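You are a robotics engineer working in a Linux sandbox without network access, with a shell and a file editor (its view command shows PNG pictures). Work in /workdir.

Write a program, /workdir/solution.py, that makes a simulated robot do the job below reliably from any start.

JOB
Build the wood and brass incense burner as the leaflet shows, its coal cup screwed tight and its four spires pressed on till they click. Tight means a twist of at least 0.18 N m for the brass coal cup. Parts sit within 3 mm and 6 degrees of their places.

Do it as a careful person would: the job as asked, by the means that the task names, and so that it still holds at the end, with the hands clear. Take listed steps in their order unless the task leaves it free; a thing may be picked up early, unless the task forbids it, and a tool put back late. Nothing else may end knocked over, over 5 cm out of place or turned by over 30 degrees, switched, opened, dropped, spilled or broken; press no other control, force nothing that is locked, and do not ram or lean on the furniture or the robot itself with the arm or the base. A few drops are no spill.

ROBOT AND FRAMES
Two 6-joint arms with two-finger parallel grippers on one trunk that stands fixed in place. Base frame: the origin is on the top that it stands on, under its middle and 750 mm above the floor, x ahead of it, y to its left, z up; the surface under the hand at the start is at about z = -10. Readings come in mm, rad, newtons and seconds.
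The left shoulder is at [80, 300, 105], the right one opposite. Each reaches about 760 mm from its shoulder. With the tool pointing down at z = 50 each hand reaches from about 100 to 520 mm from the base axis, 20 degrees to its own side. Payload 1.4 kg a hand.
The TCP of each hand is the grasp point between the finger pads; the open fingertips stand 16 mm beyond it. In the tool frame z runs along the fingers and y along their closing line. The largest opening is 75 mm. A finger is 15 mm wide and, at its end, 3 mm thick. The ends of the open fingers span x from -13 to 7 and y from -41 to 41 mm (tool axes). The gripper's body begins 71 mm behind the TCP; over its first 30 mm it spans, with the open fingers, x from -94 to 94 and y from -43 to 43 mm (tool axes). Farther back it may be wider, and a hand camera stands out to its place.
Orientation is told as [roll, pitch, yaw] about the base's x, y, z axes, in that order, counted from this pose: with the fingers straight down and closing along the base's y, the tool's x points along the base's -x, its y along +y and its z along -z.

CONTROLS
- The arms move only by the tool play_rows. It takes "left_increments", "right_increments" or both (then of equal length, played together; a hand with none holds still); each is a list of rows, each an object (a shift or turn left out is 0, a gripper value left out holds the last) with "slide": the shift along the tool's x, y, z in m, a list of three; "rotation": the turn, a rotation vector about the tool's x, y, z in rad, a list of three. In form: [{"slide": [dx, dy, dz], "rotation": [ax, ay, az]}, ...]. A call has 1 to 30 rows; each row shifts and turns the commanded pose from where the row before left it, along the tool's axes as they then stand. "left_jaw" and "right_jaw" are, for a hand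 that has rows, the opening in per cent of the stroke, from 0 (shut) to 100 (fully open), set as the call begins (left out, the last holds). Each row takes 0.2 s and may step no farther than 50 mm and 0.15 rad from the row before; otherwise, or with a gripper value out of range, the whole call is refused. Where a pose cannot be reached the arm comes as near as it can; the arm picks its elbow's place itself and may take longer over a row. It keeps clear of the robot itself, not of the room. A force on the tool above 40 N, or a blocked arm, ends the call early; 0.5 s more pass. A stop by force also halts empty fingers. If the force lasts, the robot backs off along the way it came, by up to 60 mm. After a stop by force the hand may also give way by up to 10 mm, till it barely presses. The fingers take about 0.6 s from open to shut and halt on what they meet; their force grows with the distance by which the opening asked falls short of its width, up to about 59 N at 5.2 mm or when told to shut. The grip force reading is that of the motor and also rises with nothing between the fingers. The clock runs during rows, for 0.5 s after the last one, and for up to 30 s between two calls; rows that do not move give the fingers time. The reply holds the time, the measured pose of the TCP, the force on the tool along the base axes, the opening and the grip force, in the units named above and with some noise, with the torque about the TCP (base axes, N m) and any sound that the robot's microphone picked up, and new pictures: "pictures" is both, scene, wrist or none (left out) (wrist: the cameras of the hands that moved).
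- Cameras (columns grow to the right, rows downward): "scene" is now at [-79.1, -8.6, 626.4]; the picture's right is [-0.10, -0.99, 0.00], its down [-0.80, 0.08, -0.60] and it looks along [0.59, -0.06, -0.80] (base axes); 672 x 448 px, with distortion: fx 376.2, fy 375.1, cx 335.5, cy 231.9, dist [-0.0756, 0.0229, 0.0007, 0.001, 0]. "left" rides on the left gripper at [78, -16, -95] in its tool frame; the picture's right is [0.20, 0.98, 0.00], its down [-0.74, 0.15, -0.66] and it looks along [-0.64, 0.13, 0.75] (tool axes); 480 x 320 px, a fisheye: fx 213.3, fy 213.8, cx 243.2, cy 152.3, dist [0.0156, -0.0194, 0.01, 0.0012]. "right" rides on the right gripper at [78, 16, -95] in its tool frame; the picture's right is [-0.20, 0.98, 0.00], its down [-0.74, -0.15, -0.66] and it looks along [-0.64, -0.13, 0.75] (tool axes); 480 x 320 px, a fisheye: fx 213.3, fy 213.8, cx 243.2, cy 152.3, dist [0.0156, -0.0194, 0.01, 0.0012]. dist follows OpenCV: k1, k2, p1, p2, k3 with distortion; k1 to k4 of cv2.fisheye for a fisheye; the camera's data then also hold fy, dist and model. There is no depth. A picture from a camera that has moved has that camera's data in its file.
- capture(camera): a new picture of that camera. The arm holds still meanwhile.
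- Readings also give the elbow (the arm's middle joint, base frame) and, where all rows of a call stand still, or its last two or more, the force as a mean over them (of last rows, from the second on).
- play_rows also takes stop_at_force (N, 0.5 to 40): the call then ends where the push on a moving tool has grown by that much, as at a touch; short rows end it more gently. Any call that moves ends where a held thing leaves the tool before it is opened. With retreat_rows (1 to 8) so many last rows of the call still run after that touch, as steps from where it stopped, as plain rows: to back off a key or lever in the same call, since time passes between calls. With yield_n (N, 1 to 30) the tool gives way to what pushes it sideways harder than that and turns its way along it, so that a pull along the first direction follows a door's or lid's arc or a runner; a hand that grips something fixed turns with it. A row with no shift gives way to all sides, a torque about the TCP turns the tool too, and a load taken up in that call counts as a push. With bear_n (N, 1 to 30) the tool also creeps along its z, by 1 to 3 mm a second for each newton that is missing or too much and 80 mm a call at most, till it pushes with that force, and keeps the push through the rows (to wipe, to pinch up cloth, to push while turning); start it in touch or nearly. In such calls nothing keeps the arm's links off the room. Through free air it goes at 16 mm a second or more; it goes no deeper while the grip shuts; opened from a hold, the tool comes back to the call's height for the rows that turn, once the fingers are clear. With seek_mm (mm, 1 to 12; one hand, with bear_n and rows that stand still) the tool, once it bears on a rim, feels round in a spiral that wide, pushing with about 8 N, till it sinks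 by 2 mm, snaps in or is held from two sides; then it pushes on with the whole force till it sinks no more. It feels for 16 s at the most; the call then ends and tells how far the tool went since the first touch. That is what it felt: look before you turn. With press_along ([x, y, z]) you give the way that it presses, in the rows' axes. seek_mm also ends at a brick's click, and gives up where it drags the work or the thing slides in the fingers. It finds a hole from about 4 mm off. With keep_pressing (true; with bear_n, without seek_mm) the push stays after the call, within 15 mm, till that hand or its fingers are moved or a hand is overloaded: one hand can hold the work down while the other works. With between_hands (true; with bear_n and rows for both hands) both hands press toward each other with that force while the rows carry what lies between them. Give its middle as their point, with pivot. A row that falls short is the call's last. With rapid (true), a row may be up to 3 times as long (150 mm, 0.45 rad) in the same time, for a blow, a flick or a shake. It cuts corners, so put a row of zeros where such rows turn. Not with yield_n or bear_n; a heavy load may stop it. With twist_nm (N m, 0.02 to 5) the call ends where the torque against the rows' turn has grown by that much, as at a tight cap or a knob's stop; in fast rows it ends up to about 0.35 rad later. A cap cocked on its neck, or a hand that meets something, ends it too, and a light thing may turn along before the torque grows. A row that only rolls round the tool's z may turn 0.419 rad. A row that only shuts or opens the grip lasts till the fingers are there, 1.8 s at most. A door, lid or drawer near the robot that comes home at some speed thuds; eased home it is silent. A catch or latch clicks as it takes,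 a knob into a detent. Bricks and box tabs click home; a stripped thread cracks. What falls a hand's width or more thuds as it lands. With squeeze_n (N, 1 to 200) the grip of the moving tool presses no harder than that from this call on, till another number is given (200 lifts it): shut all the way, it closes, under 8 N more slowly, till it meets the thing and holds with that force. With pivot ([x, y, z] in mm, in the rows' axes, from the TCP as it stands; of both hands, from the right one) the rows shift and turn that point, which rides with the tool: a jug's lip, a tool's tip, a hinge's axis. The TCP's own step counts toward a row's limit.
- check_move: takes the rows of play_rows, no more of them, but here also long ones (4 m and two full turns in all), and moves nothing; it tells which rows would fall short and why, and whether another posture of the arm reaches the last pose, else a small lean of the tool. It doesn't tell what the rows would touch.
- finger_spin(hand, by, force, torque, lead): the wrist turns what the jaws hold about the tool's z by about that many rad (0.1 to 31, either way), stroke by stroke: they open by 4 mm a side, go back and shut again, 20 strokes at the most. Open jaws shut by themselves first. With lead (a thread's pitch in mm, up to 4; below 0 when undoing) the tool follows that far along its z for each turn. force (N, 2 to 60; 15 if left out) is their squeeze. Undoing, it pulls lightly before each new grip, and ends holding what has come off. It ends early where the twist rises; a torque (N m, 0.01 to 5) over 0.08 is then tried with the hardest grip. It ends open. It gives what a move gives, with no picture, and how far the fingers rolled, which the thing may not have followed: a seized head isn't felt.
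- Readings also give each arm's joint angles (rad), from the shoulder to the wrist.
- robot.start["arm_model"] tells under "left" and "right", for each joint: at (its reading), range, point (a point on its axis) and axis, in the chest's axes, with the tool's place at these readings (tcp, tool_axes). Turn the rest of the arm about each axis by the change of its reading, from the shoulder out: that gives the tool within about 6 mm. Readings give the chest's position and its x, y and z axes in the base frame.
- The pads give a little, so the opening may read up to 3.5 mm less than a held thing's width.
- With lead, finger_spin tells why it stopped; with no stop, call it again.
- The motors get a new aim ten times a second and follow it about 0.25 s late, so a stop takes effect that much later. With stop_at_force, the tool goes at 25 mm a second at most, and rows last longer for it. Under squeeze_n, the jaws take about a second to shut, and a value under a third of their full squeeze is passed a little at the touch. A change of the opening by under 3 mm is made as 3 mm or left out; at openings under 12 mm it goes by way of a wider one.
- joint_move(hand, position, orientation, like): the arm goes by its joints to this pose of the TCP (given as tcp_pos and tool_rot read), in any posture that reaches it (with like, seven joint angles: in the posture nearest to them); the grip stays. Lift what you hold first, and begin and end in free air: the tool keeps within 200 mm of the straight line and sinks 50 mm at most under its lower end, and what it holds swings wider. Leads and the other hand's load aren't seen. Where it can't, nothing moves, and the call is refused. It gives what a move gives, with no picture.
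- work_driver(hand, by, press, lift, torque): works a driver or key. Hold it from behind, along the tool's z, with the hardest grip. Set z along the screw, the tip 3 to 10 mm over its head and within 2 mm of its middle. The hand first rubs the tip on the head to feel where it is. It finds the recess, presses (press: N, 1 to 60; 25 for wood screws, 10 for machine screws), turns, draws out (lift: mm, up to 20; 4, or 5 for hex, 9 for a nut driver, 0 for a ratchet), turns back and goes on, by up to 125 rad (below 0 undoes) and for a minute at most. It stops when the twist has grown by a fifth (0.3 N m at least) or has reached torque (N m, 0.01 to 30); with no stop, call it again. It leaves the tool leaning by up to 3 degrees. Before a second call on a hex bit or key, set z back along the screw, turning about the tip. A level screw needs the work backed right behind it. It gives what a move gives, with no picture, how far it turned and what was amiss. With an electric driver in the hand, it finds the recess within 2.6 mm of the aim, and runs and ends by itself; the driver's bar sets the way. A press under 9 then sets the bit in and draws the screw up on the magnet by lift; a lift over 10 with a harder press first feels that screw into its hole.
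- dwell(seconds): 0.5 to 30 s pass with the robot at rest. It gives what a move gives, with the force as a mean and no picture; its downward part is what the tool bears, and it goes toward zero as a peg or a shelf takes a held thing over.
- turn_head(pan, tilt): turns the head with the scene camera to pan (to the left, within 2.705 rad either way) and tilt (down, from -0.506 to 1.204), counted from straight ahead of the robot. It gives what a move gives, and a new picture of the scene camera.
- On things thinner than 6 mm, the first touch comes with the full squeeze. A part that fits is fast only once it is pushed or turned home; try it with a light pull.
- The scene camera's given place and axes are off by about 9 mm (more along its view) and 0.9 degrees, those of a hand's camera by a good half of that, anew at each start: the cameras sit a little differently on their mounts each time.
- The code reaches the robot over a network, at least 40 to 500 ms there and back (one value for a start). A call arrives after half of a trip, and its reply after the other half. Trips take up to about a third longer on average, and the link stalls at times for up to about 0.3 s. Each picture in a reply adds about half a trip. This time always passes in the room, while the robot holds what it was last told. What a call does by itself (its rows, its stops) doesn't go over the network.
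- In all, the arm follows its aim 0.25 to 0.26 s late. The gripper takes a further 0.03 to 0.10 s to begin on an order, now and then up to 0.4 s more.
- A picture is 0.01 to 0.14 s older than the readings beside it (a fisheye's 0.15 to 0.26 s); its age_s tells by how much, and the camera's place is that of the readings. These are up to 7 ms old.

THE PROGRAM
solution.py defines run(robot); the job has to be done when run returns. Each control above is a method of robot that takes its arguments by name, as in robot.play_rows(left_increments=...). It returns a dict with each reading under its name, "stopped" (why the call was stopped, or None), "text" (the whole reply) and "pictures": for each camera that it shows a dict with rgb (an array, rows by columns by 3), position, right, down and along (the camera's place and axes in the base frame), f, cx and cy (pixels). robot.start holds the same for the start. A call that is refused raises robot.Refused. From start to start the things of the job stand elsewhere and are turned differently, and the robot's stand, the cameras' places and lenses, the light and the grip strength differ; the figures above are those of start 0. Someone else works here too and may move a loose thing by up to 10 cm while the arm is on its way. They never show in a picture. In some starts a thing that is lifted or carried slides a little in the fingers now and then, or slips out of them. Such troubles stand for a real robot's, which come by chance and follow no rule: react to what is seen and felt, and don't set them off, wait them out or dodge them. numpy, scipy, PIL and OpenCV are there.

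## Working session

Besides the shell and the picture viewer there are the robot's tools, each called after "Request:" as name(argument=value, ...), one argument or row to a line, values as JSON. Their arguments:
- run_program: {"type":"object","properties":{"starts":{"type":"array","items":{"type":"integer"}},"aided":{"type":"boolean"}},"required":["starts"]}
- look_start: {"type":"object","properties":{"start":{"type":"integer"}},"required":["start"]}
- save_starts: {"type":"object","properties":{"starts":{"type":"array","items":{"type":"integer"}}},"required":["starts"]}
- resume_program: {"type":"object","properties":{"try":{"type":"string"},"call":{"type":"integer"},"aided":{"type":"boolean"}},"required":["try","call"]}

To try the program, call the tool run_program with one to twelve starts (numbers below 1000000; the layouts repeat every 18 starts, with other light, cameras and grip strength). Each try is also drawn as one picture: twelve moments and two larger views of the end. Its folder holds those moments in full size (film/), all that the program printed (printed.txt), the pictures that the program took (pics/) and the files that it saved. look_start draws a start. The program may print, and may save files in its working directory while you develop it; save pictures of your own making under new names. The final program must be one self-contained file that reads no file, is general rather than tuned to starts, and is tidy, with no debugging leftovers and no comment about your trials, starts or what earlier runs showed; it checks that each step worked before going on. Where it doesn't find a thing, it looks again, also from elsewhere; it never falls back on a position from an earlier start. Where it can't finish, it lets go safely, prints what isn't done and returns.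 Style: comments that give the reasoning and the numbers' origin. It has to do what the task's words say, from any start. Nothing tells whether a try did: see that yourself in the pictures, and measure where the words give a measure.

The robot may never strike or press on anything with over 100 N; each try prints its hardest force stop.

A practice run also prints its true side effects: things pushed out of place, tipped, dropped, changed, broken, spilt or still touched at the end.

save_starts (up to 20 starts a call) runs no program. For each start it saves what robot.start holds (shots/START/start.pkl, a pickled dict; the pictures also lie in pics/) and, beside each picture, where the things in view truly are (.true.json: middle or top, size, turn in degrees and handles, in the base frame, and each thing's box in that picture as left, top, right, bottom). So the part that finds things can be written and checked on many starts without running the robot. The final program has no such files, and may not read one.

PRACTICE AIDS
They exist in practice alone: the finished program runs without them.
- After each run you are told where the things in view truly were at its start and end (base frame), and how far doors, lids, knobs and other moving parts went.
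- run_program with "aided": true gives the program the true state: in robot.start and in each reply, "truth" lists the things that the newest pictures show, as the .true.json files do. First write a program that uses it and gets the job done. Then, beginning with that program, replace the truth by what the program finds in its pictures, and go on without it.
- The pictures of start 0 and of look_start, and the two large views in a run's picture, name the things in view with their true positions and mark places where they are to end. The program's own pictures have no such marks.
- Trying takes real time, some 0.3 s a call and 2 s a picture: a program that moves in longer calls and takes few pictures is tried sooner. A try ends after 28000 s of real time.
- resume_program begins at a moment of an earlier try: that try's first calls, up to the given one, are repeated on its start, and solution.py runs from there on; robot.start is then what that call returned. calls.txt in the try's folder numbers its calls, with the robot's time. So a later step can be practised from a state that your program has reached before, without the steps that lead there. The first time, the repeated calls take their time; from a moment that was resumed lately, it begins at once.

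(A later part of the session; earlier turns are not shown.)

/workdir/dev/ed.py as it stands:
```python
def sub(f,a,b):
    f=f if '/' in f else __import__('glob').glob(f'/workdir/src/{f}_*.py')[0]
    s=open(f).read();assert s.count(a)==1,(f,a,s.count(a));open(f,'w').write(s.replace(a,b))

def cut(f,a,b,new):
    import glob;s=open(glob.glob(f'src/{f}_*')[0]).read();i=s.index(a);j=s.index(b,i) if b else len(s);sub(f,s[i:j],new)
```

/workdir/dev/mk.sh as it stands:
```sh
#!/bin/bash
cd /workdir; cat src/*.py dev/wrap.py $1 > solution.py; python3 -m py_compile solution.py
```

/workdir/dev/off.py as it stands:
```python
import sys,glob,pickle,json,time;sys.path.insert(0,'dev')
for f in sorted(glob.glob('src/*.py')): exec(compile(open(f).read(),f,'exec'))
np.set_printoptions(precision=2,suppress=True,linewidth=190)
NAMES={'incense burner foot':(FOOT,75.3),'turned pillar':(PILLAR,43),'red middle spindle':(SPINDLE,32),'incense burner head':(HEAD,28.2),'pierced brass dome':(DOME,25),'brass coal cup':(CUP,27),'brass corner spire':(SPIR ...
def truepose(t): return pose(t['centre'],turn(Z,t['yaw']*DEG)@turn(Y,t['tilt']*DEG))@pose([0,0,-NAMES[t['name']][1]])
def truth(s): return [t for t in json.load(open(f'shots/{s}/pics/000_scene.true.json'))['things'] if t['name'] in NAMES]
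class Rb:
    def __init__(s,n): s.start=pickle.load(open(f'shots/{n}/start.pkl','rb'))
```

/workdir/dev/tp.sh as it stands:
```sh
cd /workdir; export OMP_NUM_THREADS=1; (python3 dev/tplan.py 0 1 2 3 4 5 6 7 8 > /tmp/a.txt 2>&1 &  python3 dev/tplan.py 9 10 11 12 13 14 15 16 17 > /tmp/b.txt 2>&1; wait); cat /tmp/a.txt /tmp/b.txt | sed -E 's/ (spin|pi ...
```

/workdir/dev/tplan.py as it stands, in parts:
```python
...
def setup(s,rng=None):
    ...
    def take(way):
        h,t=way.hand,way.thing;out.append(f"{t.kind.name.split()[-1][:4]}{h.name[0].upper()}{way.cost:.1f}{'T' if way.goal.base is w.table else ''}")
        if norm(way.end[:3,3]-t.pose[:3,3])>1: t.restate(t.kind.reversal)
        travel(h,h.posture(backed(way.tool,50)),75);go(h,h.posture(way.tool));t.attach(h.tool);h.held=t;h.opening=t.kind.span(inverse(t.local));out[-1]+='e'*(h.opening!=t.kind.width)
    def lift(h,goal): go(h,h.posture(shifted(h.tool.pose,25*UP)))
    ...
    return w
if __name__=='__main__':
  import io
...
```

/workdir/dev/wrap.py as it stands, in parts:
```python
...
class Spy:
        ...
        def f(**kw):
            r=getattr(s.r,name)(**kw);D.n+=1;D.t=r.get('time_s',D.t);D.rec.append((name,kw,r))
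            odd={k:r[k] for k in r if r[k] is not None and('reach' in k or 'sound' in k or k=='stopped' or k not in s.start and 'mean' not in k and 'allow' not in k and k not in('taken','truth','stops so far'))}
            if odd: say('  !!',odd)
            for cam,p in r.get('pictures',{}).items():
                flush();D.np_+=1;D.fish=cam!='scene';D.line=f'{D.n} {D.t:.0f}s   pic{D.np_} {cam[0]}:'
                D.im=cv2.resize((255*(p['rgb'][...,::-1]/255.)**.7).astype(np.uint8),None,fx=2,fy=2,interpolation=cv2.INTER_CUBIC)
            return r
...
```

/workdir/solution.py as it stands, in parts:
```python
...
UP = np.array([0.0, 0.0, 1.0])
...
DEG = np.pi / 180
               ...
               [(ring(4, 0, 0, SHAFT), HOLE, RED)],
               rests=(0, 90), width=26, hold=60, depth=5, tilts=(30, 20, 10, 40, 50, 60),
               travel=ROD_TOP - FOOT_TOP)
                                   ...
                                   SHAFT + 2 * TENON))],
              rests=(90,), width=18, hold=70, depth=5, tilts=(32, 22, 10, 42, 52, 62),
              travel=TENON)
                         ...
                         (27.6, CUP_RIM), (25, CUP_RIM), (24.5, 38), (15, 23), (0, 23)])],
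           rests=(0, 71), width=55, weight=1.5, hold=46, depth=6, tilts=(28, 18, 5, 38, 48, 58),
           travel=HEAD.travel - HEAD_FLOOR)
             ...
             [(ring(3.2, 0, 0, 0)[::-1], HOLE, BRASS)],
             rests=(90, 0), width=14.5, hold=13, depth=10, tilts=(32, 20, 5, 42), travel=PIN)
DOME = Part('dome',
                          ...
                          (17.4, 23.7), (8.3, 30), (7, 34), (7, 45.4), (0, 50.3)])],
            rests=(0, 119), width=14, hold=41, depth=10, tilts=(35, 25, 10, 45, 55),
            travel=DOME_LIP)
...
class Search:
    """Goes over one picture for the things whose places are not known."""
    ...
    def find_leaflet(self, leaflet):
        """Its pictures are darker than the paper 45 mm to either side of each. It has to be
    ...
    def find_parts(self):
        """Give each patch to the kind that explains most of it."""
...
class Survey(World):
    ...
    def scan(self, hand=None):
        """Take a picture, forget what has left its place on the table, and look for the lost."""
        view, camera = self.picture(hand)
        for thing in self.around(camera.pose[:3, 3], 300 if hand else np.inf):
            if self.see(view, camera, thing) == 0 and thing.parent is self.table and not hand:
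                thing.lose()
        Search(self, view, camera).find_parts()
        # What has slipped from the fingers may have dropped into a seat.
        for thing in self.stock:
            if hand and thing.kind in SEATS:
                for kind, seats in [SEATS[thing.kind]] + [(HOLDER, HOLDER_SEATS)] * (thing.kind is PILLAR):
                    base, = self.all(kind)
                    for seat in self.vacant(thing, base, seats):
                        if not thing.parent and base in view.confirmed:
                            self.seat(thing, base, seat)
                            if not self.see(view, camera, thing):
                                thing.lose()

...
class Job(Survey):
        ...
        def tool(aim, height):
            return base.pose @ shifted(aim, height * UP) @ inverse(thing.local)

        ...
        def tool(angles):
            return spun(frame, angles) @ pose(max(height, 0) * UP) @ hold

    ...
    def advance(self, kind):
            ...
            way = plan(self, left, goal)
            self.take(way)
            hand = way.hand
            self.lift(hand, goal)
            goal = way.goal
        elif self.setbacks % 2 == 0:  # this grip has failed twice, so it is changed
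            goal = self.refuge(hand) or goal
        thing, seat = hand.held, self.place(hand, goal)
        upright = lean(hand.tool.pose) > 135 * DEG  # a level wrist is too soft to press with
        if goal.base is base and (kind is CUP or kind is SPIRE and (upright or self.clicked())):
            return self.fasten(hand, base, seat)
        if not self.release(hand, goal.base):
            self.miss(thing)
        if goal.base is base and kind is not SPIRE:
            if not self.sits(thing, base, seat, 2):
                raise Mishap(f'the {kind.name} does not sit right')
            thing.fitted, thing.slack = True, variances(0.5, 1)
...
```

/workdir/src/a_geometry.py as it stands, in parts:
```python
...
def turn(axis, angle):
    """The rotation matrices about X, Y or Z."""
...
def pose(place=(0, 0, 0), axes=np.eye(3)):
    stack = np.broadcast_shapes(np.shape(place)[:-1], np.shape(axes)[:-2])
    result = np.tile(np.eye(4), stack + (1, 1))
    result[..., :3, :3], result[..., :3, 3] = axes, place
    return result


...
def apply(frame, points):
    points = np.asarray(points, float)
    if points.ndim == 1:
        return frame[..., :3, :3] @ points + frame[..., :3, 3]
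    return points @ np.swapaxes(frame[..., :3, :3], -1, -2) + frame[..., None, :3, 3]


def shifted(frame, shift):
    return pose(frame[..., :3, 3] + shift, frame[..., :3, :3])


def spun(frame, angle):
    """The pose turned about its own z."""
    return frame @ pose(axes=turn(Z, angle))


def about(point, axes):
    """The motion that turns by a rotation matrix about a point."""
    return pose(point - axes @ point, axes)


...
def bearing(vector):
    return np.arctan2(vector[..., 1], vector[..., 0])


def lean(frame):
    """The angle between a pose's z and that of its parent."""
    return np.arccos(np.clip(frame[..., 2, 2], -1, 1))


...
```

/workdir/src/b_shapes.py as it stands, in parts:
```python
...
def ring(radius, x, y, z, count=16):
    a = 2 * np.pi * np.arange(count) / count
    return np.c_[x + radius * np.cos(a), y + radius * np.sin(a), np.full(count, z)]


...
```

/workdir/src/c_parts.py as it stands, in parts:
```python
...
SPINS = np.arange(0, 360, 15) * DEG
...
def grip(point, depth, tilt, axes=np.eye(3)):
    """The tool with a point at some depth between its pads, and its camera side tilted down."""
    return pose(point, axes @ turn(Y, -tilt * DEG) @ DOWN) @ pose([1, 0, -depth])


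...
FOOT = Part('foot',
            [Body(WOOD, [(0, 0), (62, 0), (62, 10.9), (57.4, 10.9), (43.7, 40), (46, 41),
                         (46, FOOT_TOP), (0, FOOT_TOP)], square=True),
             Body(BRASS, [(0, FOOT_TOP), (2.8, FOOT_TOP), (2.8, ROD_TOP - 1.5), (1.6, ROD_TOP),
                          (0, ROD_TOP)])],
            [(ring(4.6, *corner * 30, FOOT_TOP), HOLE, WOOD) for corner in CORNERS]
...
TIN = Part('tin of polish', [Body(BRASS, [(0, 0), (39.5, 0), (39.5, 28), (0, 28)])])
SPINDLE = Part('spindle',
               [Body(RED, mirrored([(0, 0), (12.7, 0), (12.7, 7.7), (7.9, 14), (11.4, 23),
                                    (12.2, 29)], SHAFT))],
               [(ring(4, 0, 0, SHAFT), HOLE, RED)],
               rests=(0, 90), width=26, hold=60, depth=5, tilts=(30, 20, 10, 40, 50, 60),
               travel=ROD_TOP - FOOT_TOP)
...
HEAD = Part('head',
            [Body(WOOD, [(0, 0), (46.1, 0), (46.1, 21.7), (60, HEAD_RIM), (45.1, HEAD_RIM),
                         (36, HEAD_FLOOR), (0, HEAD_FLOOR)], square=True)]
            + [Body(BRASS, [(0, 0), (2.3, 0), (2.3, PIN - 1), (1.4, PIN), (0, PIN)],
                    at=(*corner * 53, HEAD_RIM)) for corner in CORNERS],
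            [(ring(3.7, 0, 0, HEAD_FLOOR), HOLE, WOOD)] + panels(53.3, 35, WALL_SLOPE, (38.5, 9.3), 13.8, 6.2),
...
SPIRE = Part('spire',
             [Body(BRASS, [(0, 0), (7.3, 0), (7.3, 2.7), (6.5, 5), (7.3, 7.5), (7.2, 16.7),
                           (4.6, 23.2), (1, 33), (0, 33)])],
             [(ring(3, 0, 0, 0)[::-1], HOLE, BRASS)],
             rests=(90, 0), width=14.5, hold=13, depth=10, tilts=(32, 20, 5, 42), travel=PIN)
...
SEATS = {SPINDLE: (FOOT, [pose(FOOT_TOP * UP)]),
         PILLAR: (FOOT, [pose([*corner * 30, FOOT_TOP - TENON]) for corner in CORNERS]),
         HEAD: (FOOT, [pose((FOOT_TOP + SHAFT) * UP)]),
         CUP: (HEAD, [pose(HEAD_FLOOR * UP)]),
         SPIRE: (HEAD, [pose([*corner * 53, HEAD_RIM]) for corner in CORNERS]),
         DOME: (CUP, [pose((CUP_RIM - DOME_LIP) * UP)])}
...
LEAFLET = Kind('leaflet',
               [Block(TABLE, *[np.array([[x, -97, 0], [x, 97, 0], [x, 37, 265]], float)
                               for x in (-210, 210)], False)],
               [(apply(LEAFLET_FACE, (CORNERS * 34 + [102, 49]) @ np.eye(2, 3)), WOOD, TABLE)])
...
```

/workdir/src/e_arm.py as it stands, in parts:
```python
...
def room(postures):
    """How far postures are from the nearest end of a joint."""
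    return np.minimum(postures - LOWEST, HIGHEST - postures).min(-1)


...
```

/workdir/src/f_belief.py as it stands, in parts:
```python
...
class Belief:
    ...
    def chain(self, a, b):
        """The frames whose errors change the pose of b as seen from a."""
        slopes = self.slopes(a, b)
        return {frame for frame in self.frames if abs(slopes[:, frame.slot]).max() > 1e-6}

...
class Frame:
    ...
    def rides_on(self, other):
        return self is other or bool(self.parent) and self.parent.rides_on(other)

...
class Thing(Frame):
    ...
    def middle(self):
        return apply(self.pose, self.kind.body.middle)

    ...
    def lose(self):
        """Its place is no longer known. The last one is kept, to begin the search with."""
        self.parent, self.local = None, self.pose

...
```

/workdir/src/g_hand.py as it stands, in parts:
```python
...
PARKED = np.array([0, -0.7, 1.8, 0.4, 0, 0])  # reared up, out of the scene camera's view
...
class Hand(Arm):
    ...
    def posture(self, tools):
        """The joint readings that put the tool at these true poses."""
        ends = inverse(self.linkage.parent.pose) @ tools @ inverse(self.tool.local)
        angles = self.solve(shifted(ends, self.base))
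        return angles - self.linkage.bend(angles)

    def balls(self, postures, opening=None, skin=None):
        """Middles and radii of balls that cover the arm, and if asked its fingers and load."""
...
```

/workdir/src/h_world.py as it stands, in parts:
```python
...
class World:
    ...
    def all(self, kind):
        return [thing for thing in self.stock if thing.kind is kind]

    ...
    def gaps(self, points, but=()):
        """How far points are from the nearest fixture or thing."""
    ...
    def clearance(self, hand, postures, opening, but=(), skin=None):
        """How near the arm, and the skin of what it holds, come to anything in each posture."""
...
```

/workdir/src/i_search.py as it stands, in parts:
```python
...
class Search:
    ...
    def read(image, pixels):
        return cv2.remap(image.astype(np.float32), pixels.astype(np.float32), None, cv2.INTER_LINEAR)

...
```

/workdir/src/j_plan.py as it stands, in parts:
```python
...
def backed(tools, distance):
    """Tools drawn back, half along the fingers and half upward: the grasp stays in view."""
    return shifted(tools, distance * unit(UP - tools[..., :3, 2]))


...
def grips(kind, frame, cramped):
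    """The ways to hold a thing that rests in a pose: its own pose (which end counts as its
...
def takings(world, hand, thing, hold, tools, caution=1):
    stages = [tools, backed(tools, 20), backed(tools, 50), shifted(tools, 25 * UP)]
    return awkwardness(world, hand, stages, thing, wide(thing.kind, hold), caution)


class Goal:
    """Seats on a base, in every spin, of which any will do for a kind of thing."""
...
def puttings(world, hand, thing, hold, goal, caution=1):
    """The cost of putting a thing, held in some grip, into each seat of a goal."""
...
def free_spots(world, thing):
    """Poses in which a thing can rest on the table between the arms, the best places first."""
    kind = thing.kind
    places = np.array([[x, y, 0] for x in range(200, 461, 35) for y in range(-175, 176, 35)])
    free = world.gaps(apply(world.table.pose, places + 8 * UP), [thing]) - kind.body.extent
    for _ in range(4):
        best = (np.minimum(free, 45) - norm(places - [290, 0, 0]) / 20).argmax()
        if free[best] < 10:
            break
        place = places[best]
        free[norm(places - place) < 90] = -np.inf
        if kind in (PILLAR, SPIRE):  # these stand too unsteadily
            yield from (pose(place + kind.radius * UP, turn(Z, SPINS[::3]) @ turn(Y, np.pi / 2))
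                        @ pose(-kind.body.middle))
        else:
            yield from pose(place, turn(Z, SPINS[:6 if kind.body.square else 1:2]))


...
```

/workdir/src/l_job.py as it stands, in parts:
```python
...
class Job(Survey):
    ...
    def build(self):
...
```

```bash
cd /workdir && sed -i "s/'e'\*(h.opening/'e'*int(h.opening/" dev/tplan.py && export OMP_NUM_THREADS=1 && python3 dev/tplan.py 11 12 13 14 15 16 17 | sed -E 's/ (spin|pill|head|dome|cup)[LR][01]\.[0-9]//g; s/spir([LR])/\1/g'; cat > /tmp/t.py <<'E'
exec(open('dev/tplan.py').read().split("if __name__")[0])
np.set_printoptions(precision=2)
w=setup(6);t=w.all(HEAD)[0];print(t.middle,bearing(t.pose[:3,0])/DEG)
g=Goal(HEAD,w.all(FOOT)[0],SEATS[HEAD][1]);h=w.hands[1]
for i,(end,hold,tools,c) in enumerate(grips(HEAD,t.pose,False)):
    q=h.posture(tools);print(i,takings(w,h,t,hold,tools),room(q),w.clearance(h,q,31,[t]),'|',puttings(w,h,t,hold,g),room(h.posture(shifted(g.base.pose@g.seats@hold,45*UP))))
print(h.posture(shifted(g.base.pose@g.seats@HEAD.grips[4][0],45*UP)))
E
python3 /tmp/t.py
```

```text
11 7s [330. -54.] (120) L1.7 R2.8 ! L1.9 R2.6 ! R5.1T R1.3 L2.2 ! L7.4Te R1.9 R3.0 ! 
12 5s [323. -90.] (140) L1.3 R2.9 ! L1.7 L2.5 ! R2.4 R3.0 ! R7.8Te L2.0 R2.9 ! 
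13 4s [ 318. -120.] (140) L1.2 L2.3 ! L1.3 R2.5 ! R1.8 R3.0 ! L3.5 R2.8 ! 
14 4s [399.  91.] (130) L1.7 L2.3 ! L2.9 R2.2 ! R3.1 L2.8 ! L7.8 L3.0 ! 
15 5s [ 340. -177.] (130) L1.2 R3.0 ! L1.2 L2.5 ! L2.4 R2.8 ! R5.4T L1.4 R2.7 ! 
16 4s [212. -26.] (140) L2.6 R2.7 ! L3.0 R3.0 ! R3.6 R2.6 ! L4.4 R3.0 ! 
17 4s [ 297. -208.] (130) R1.9 R3.0 ! L2.5 R3.3 ! L2.7 R3.2 ! R3.0 R3.1 ! 
[ 219.  -447.    16.8] 48.0
0 [ inf  inf 1.59 1.43] [ 0.07 -0.37  0.31  0.26] [25.21 37.5   9.5  30.16] | [inf inf inf inf] [-0.28 -0.5  -0.35 -0.05]
1 [ inf 1.27 2.61  inf] [ 0.07  0.27  0.3  -0.34] [25.37 30.6   7.11 38.  ] | [inf inf inf inf] [-0.42 -0.45 -0.43 -0.17]
2 [ inf  inf  inf 0.26] [ 0.06 -0.39  0.27  0.42] [25.9  39.   -7.08 36.5 ] | [inf inf inf inf] [-0.17 -0.47 -0.43 -0.33]
3 [ inf 0.24  inf  inf] [ 0.06  0.43  0.27 -0.37] [25.9  36.5  -7.89 39.  ] | [inf inf inf inf] [-0.48 -0.49 -0.34 -0.08]
4 [ inf  inf  inf 0.16] [ 0.04 -0.41  0.27  0.6 ] [25.9  37.   -9.42 39.  ] | [inf inf inf inf] [-0.05 -0.46 -0.53 -0.89]
5 [ inf 0.15  inf  inf] [ 0.04  0.61  0.27 -0.4 ] [25.9  39.   -9.46 37.  ] | [inf inf inf inf] [-0.52 -0.55 -0.25  0.05]
6 [inf inf inf 0.2] [ 0.   -0.44 -0.01  0.65] [25.21 31.51 -0.33 30.5 ] | [inf inf inf inf] [ 0.06 -0.45 -0.64 -1.04]
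7 [ inf 0.21  inf  inf] [ 0.01  0.63 -0.07 -0.43] [25.53 22.67  1.91 31.04] | [inf inf inf inf] [-0.59 -0.62 -0.17  0.16]
8 [ inf  inf  inf 1.07] [-0.05 -0.47 -0.47  0.47] [24.42 26.04  4.   18.26] | [inf inf inf inf] [ 0.15 -0.47 -0.74 -0.92]
9 [ inf 0.44  inf  inf] [-0.04  0.45 -0.52 -0.46] [13.85 15.25  3.5  25.85] | [inf inf inf inf] [-0.68 -0.69 -0.12 -0.35]
[[-0.28 -0.38  1.89  1.59  0.55  0.36]
 [ 0.36  0.22  1.36  1.99  0.35  1.38]
 [ 1.05  0.08  1.54  2.06 -0.08  2.16]
 [ 1.43 -0.68  2.02  1.94 -0.54 -2.95]]
```

```bash
cd /workdir && export OMP_NUM_THREADS=1; cat > /tmp/t.py <<'E'
exec(open('dev/tplan.py').read().split("if __name__")[0])
np.set_printoptions(precision=2)
w=setup(6);t=w.all(HEAD)[0];w.all(SPINDLE)[0].lose()
g=Goal(HEAD,w.all(FOOT)[0],SEATS[HEAD][1])
for h in w.hands:
  for i,(end,hold,tools,c) in enumerate(grips(HEAD,t.pose,False)):
    T=g.base.pose@g.seats@hold;q=h.posture(np.array([T,backed(T,45),shifted(T,45*UP)]));k=room(q).min(0).argmax()
    print(h.name,i,puttings(w,h,t,hold,g)[k].round(1),room(q)[:,k],w.clearance(h,q,31,[t])[:,k],q[1,k])
print([s[:2,3] for s in free_spots(w,t)][::3])
E
python3 /tmp/t.py
```

```text
left 0 0.2 [0.52 0.49 0.47] [27.42 31.06 29.03] [-1.46  0.35  1.26  1.05  0.19 -1.53]
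left 1 0.2 [0.53 0.35 0.33] [26.34 26.34 25.37] [-1.08  0.48  1.07  1.18 -0.32  1.26]
left 2 0.2 [0.44 0.43 0.43] [27.75 31.51 29.86] [-1.35  0.34  1.24  1.08 -0.06 -1.62]
left 3 0.2 [0.61 0.44 0.41] [27.75 29.86 27.71] [-1.17  0.39  1.17  1.1  -0.08  1.36]
left 4 0.3 [0.34 0.32 0.34] [27.42 30.19 28.3 ] [-1.24  0.38  1.17  1.16 -0.34 -1.74]
left 5 0.2 [0.62 0.48 0.45] [27.42 31.51 29.36] [-1.28  0.34  1.23  1.06  0.2   1.45]
left 6 0.6 [0.22 0.18 0.22] [26.8  26.58 25.9 ] [-1.13  0.47  1.04  1.3  -0.6  -1.88]
left 7 0.3 [0.53 0.48 0.47] [26.8  31.51 29.77] [-1.4   0.34  1.25  1.06  0.48  1.56]
left 8 inf [0.79 0.68 0.55] [ 6.  -2.5  6. ] [-1.58  0.5   1.1   0.84  0.48 -0.19]
left 9 0.4 [0.43 0.38 0.43] [26.95 23.5  28.72] [-1.5   0.39  1.22  1.11  0.74  1.67]
right 0 inf [ 0.05 -0.18 -0.05] [-10.43  -8.24  -9.05] [-0.54 -0.97  2.12  1.71  0.45 -0.89]
right 1 inf [-0.01 -0.2  -0.17] [ 4.34 10.4  18.11] [ 1.61 -0.44  1.99  1.73 -0.5   0.04]
right 2 inf [ 0.   -0.19 -0.17] [20.77 26.24 26.47] [-0.24 -0.18  1.77  1.72  0.46  0.43]
right 3 inf [ 0.07 -0.12 -0.08] [ 8.06 13.5  13.  ] [ 1.62 -0.64  2.02  1.66 -0.48  0.14]
right 4 inf [ 0.11 -0.09 -0.05] [21.01 24.89 28.47] [-0.36 -0.37  1.89  1.62  0.55  0.45]
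right 5 inf [ 0.17 -0.02  0.05] [-7.36 -3.15 -2.29] [ 1.55 -0.86  2.07  1.56 -0.42  0.32]
right 6 inf [ 0.21 -0.02  0.06] [15.   17.26 18.5 ] [-0.51 -0.56  2.01  1.55  0.67  0.5 ]
right 7 inf [0.25 0.1  0.16] [-10.15 -10.85  -9.89] [ 0.73 -1.08  2.13  1.43  0.17  1.06]
right 8 inf [ 0.29 -0.01  0.15] [0.51 7.08 5.34] [-0.72 -0.71  2.12  1.54  0.81  0.61]
right 9 inf [ 0.05 -0.18 -0.12] [26.95 37.   36.  ] [ 1.43 -0.18  1.83  1.72 -0.8  -1.19]
[]
```

```bash
cd /workdir && python3 - <<'E'
exec(open('dev/ed.py').read())
sub('j',"""    free = world.gaps(apply(world.table.pose, places + 8 * UP), [thing]) - kind.body.extent
""","""    disc = np.vstack([ring(share * kind.body.extent, 0, 0, 8) for share in (0.2, 0.6, 1)])
    free = world.gaps(apply(world.table.pose, places[:, None] + disc), [thing]).min(1)
""")
sub('j',"if free[best] < 10:","if free[best] < 15:")
E
export OMP_NUM_THREADS=1; python3 dev/tplan.py 6
cat > dev/tmc.py <<'E'
exec(open('dev/tplan.py').read().split("if __name__")[0])
import io
rng=np.random.default_rng(int(sys.argv[1]))
for it in range(int(sys.argv[2])):
    s=rng.integers(18);w=setup(s);a=rng.normal(0,4)*DEG;M=pose([*rng.normal(0,15,2),0],turn(Z,a))
    for t in w.things:
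        if t.parent is w.table: t.local=M@t.local
    loose=[t for t in w.things if t.parent is w.table and t.kind not in(LEAFLET,TIN)]
    t=loose[rng.integers(len(loose))];L=t.local
    for _ in range(50):
        t.local=shifted(about(apply(L,t.kind.body.middle),turn(Z,rng.normal(0,.3)))@L,turn(Z,rng.uniform(0,6.3))@[rng.uniform(30,100),0,0])
        if w.gaps(apply(t.pose,t.kind.skin),[x for x in w.things if x.rides_on(t)]).min()>25: break
    else: t.local=L
    m=t.middle;b=io.StringIO();ok=True
    try:
        with contextlib.redirect_stdout(b): w.build()
    except Failure as e: ok=False
    if b.getvalue(): print(it,s,ok,t.kind.name,m[:2],'foot',w.all(FOOT)[0].middle[:2],*w.out[-2:],{x[18:] for x in b.getvalue().split('\n')}-{''},[x.middle[:2] for k in SEATS for x in w.all(k) if not x.fitted][:1],flush=True)
E
(timeout 500 python3 dev/tmc.py 1 40 > /tmp/a.txt 2>&1 & timeout 500 python3 dev/tmc.py 2 40 > /tmp/b.txt 2>&1; wait); cat /tmp/a.txt /tmp/b.txt
```

```text
6 6s [ 202. -214.] spinL0.8 pillR0.6 pillR1.6 pillL0.2 pillL0.1 headR3.5T headL0.3 cupR2.5 (100) spirL1.8 spirL3.1 ! spirL1.8 spirR3.0 ! spirL2.8 spirR2.9 ! spirR5.3T spirL1.9 FAIL the spire cannot be fitted {'Taking it up anew: no hand can reach the spire.'}
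2 6 False dome [ 265. -381.] foot [ 186. -225.] spirR6.1T spirL1.8 {' no hand can reach the spire.'} [array([ 139., -283.])]
16 14 False spindle [400. -58.] foot [380. 111.] spirL2.8 ! {' no hand can bring the spire to its place.'} [array([ 90., 196.])]
22 6 False spire [381.  11.] foot [ 177. -233.] spirR6.7T spirL1.9 {' no hand can reach the spire.'} [array([ 128., -290.])]
34 6 False dome [ 383. -335.] foot [ 190. -224.] spirR6.1T spirL1.8 {' no hand can reach the spire.'} [array([ 143., -282.])]
4 9 False dome [ 274. -148.] foot [375.  64.] {' no hand can bring the spindle to its place.'} [array([150., 350.])]
17 9 False pillar holder [152. 128.] foot [374.  44.] {' no hand can bring the spindle to its place.'} [array([135., 318.])]
33 14 False spindle [426.  33.] foot [394. 140.] spirL2.8 ! {' no hand can bring the spire to its place.'} [array([102., 215.])]
```

```bash
cd /workdir && export OMP_NUM_THREADS=1; cat > /tmp/t.py <<'E'
exec(open('dev/tplan.py').read().split("if __name__")[0])
import io
w=setup(6);print([f[:3,3] for f in w.hands[1].chain(PARKED)])
try:
    with contextlib.redirect_stdout(io.StringIO()): w.build()
except Failure: pass
np.set_printoptions(precision=2)
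t=[t for t in w.all(SPIRE) if not t.fitted][0];print(t.middle)
for h in w.hands:
  for hold,c in SPIRE.grips+[(grip(UP*13,10,a),0) for a in(55,68,-15,-30)]:
    T=spun(t.pose,SPINS)@hold;q=h.posture(np.array([T,backed(T,50)]));r=room(q).min(0)
    m,ra=h.balls(q,26);g=(w.gaps(m,[t])-ra).min((0,2));k=np.minimum(r*100,g).argmax()
    print(h.name,round(180-lean(hold)/DEG),room(q)[:,k],g[k].round(),w.clearance(h,q,26,[t])[:,k],q[1,k])
E
python3 /tmp/t.py
```

```text
[array([  60., -300.,  105.]), array([  80., -300.,  105.]), array([ -90., -300.,  307.]), array([ 101., -300.,  472.]), array([ 175., -300.,  477.]), array([ 175., -300.,  477.]), array([ 344., -300.,  445.])]
[ 157.94 -274.64  174.6 ]
left 32 [-0.18 -0.18] -1.0 [-0.99 10.11] [-1.44  0.92  0.24  1.44  0.15  0.24]
left 20 [-0.18 -0.18] -11.0 [-10.99  -7.69] [-1.41  0.95  0.24  1.61  0.09  0.25]
left 5 [-0.21 -0.27] -19.0 [-18.84   2.62] [-1.4   1.01  0.24  1.81 -0.   -0.01]
left 42 [-0.08 -0.18] 5.0 [5.01 5.15] [-1.46  0.9   0.24  1.29  0.2   0.23]
left 55 [0.76 0.69] 5.0 [ 5.01 26.58] [-1.48  0.47  1.11  0.62  0.27  0.19]
left 68 [1.1  1.07] 6.0 [ 5.51 20.5 ] [-1.51  0.29  1.56  0.13  0.33  0.14]
left 15 [-0.21 -0.25] -10.0 [-9.58 -2.58] [-1.53  0.95  0.24  1.78  0.2  -2.26]
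left 30 [-0.18 -0.18] -8.0 [-7.97  9.56] [-1.2   0.96  0.24  1.64 -0.43  2.21]
right 32 [ 0.11 -0.06] -8.0 [-8.09 -3.88] [ 0.47 -0.87  1.89  1.59 -0.16 -0.27]
right 20 [ 0.03 -0.14] 4.0 [ 3.62 10.  ] [ 0.29 -0.68  1.8   1.68 -0.05 -0.13]
right 5 [-0.08 -0.26] 7.0 [ 6.51 26.  ] [ 0.23 -0.45  1.71  1.79 -0.01 -0.08]
right 42 [-0.21 -0.63] -4.0 [-4.14  9.51] [-1.17 -0.69  1.91  2.16  0.7   1.93]
right 55 [-0.59 -0.79] 5.0 [ 5.01 34.  ] [-0.95 -0.27  1.91  2.32  0.57  2.67]
right 68 [-0.78 -0.85] 6.0 [ 5.51 38.  ] [-1.08 -0.14  2.01  2.39  0.55  2.89]
right 15 [-0.21 -0.39] 3.0 [ 2.95 33.  ] [ 0.83 -0.3   1.72  1.93 -0.15  0.62]
right 30 [-0.27 -0.46] 6.0 [ 5.51 34.  ] [-0.75 -0.27  1.85  1.99  0.31 -0.6 ]
```

```bash
cd /workdir && python3 - <<'E'
exec(open('dev/ed.py').read())
sub('c',"tilts=(30, 20, 10, 40, 50, 60)","tilts=(30, 20, 10, 0, -12, 40, 50, 60, 72)")
sub('c',"tilts=(32, 22, 10, 42, 52, 62)","tilts=(32, 22, 10, 0, -12, 42, 52, 62, 74)")
sub('c',"tilts=(28, 18, 5, 38, 48, 58)","tilts=(28, 18, 5, -8, 38, 48, 58)")
sub('c',"tilts=(32, 20, 5, 42)","tilts=(30, 20, 10, 0, 40, 48, 56)")
sub('c',"tilts=(35, 25, 10, 45, 55)","tilts=(35, 25, 12, 0, -12, 45, 55)")
sub('l',"lean(hand.tool.pose) > 135 * DEG","lean(hand.tool.pose) > 120 * DEG")
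sub('k',"""        Search(self, view, camera).find_parts()
        # What has""","""        leaflet, = self.all(LEAFLET)
        if not hand and not leaflet.known:
            Search(self, view, camera).find_leaflet(leaflet)
        Search(self, view, camera).find_parts()
        # What has""")
E
export OMP_NUM_THREADS=1; python3 dev/tplan.py 6; dev/mk.sh; python3 -m pyflakes solution.py 2>&1 | head
```

```text
6 8s [ 202. -214.] spinL0.8 pillR0.6 pillR1.6 pillL0.2 pillL0.1 headR3.5T headL0.3 cupR2.5 (100) spirL1.8 spirL3.3 ! spirL1.8 spirR3.2 ! spirL2.8 ! spirR5.3T spirL1.9 spirL4.1 ! domeR3.6T domeL0.5 
python3.13: No module named pyflakes
```

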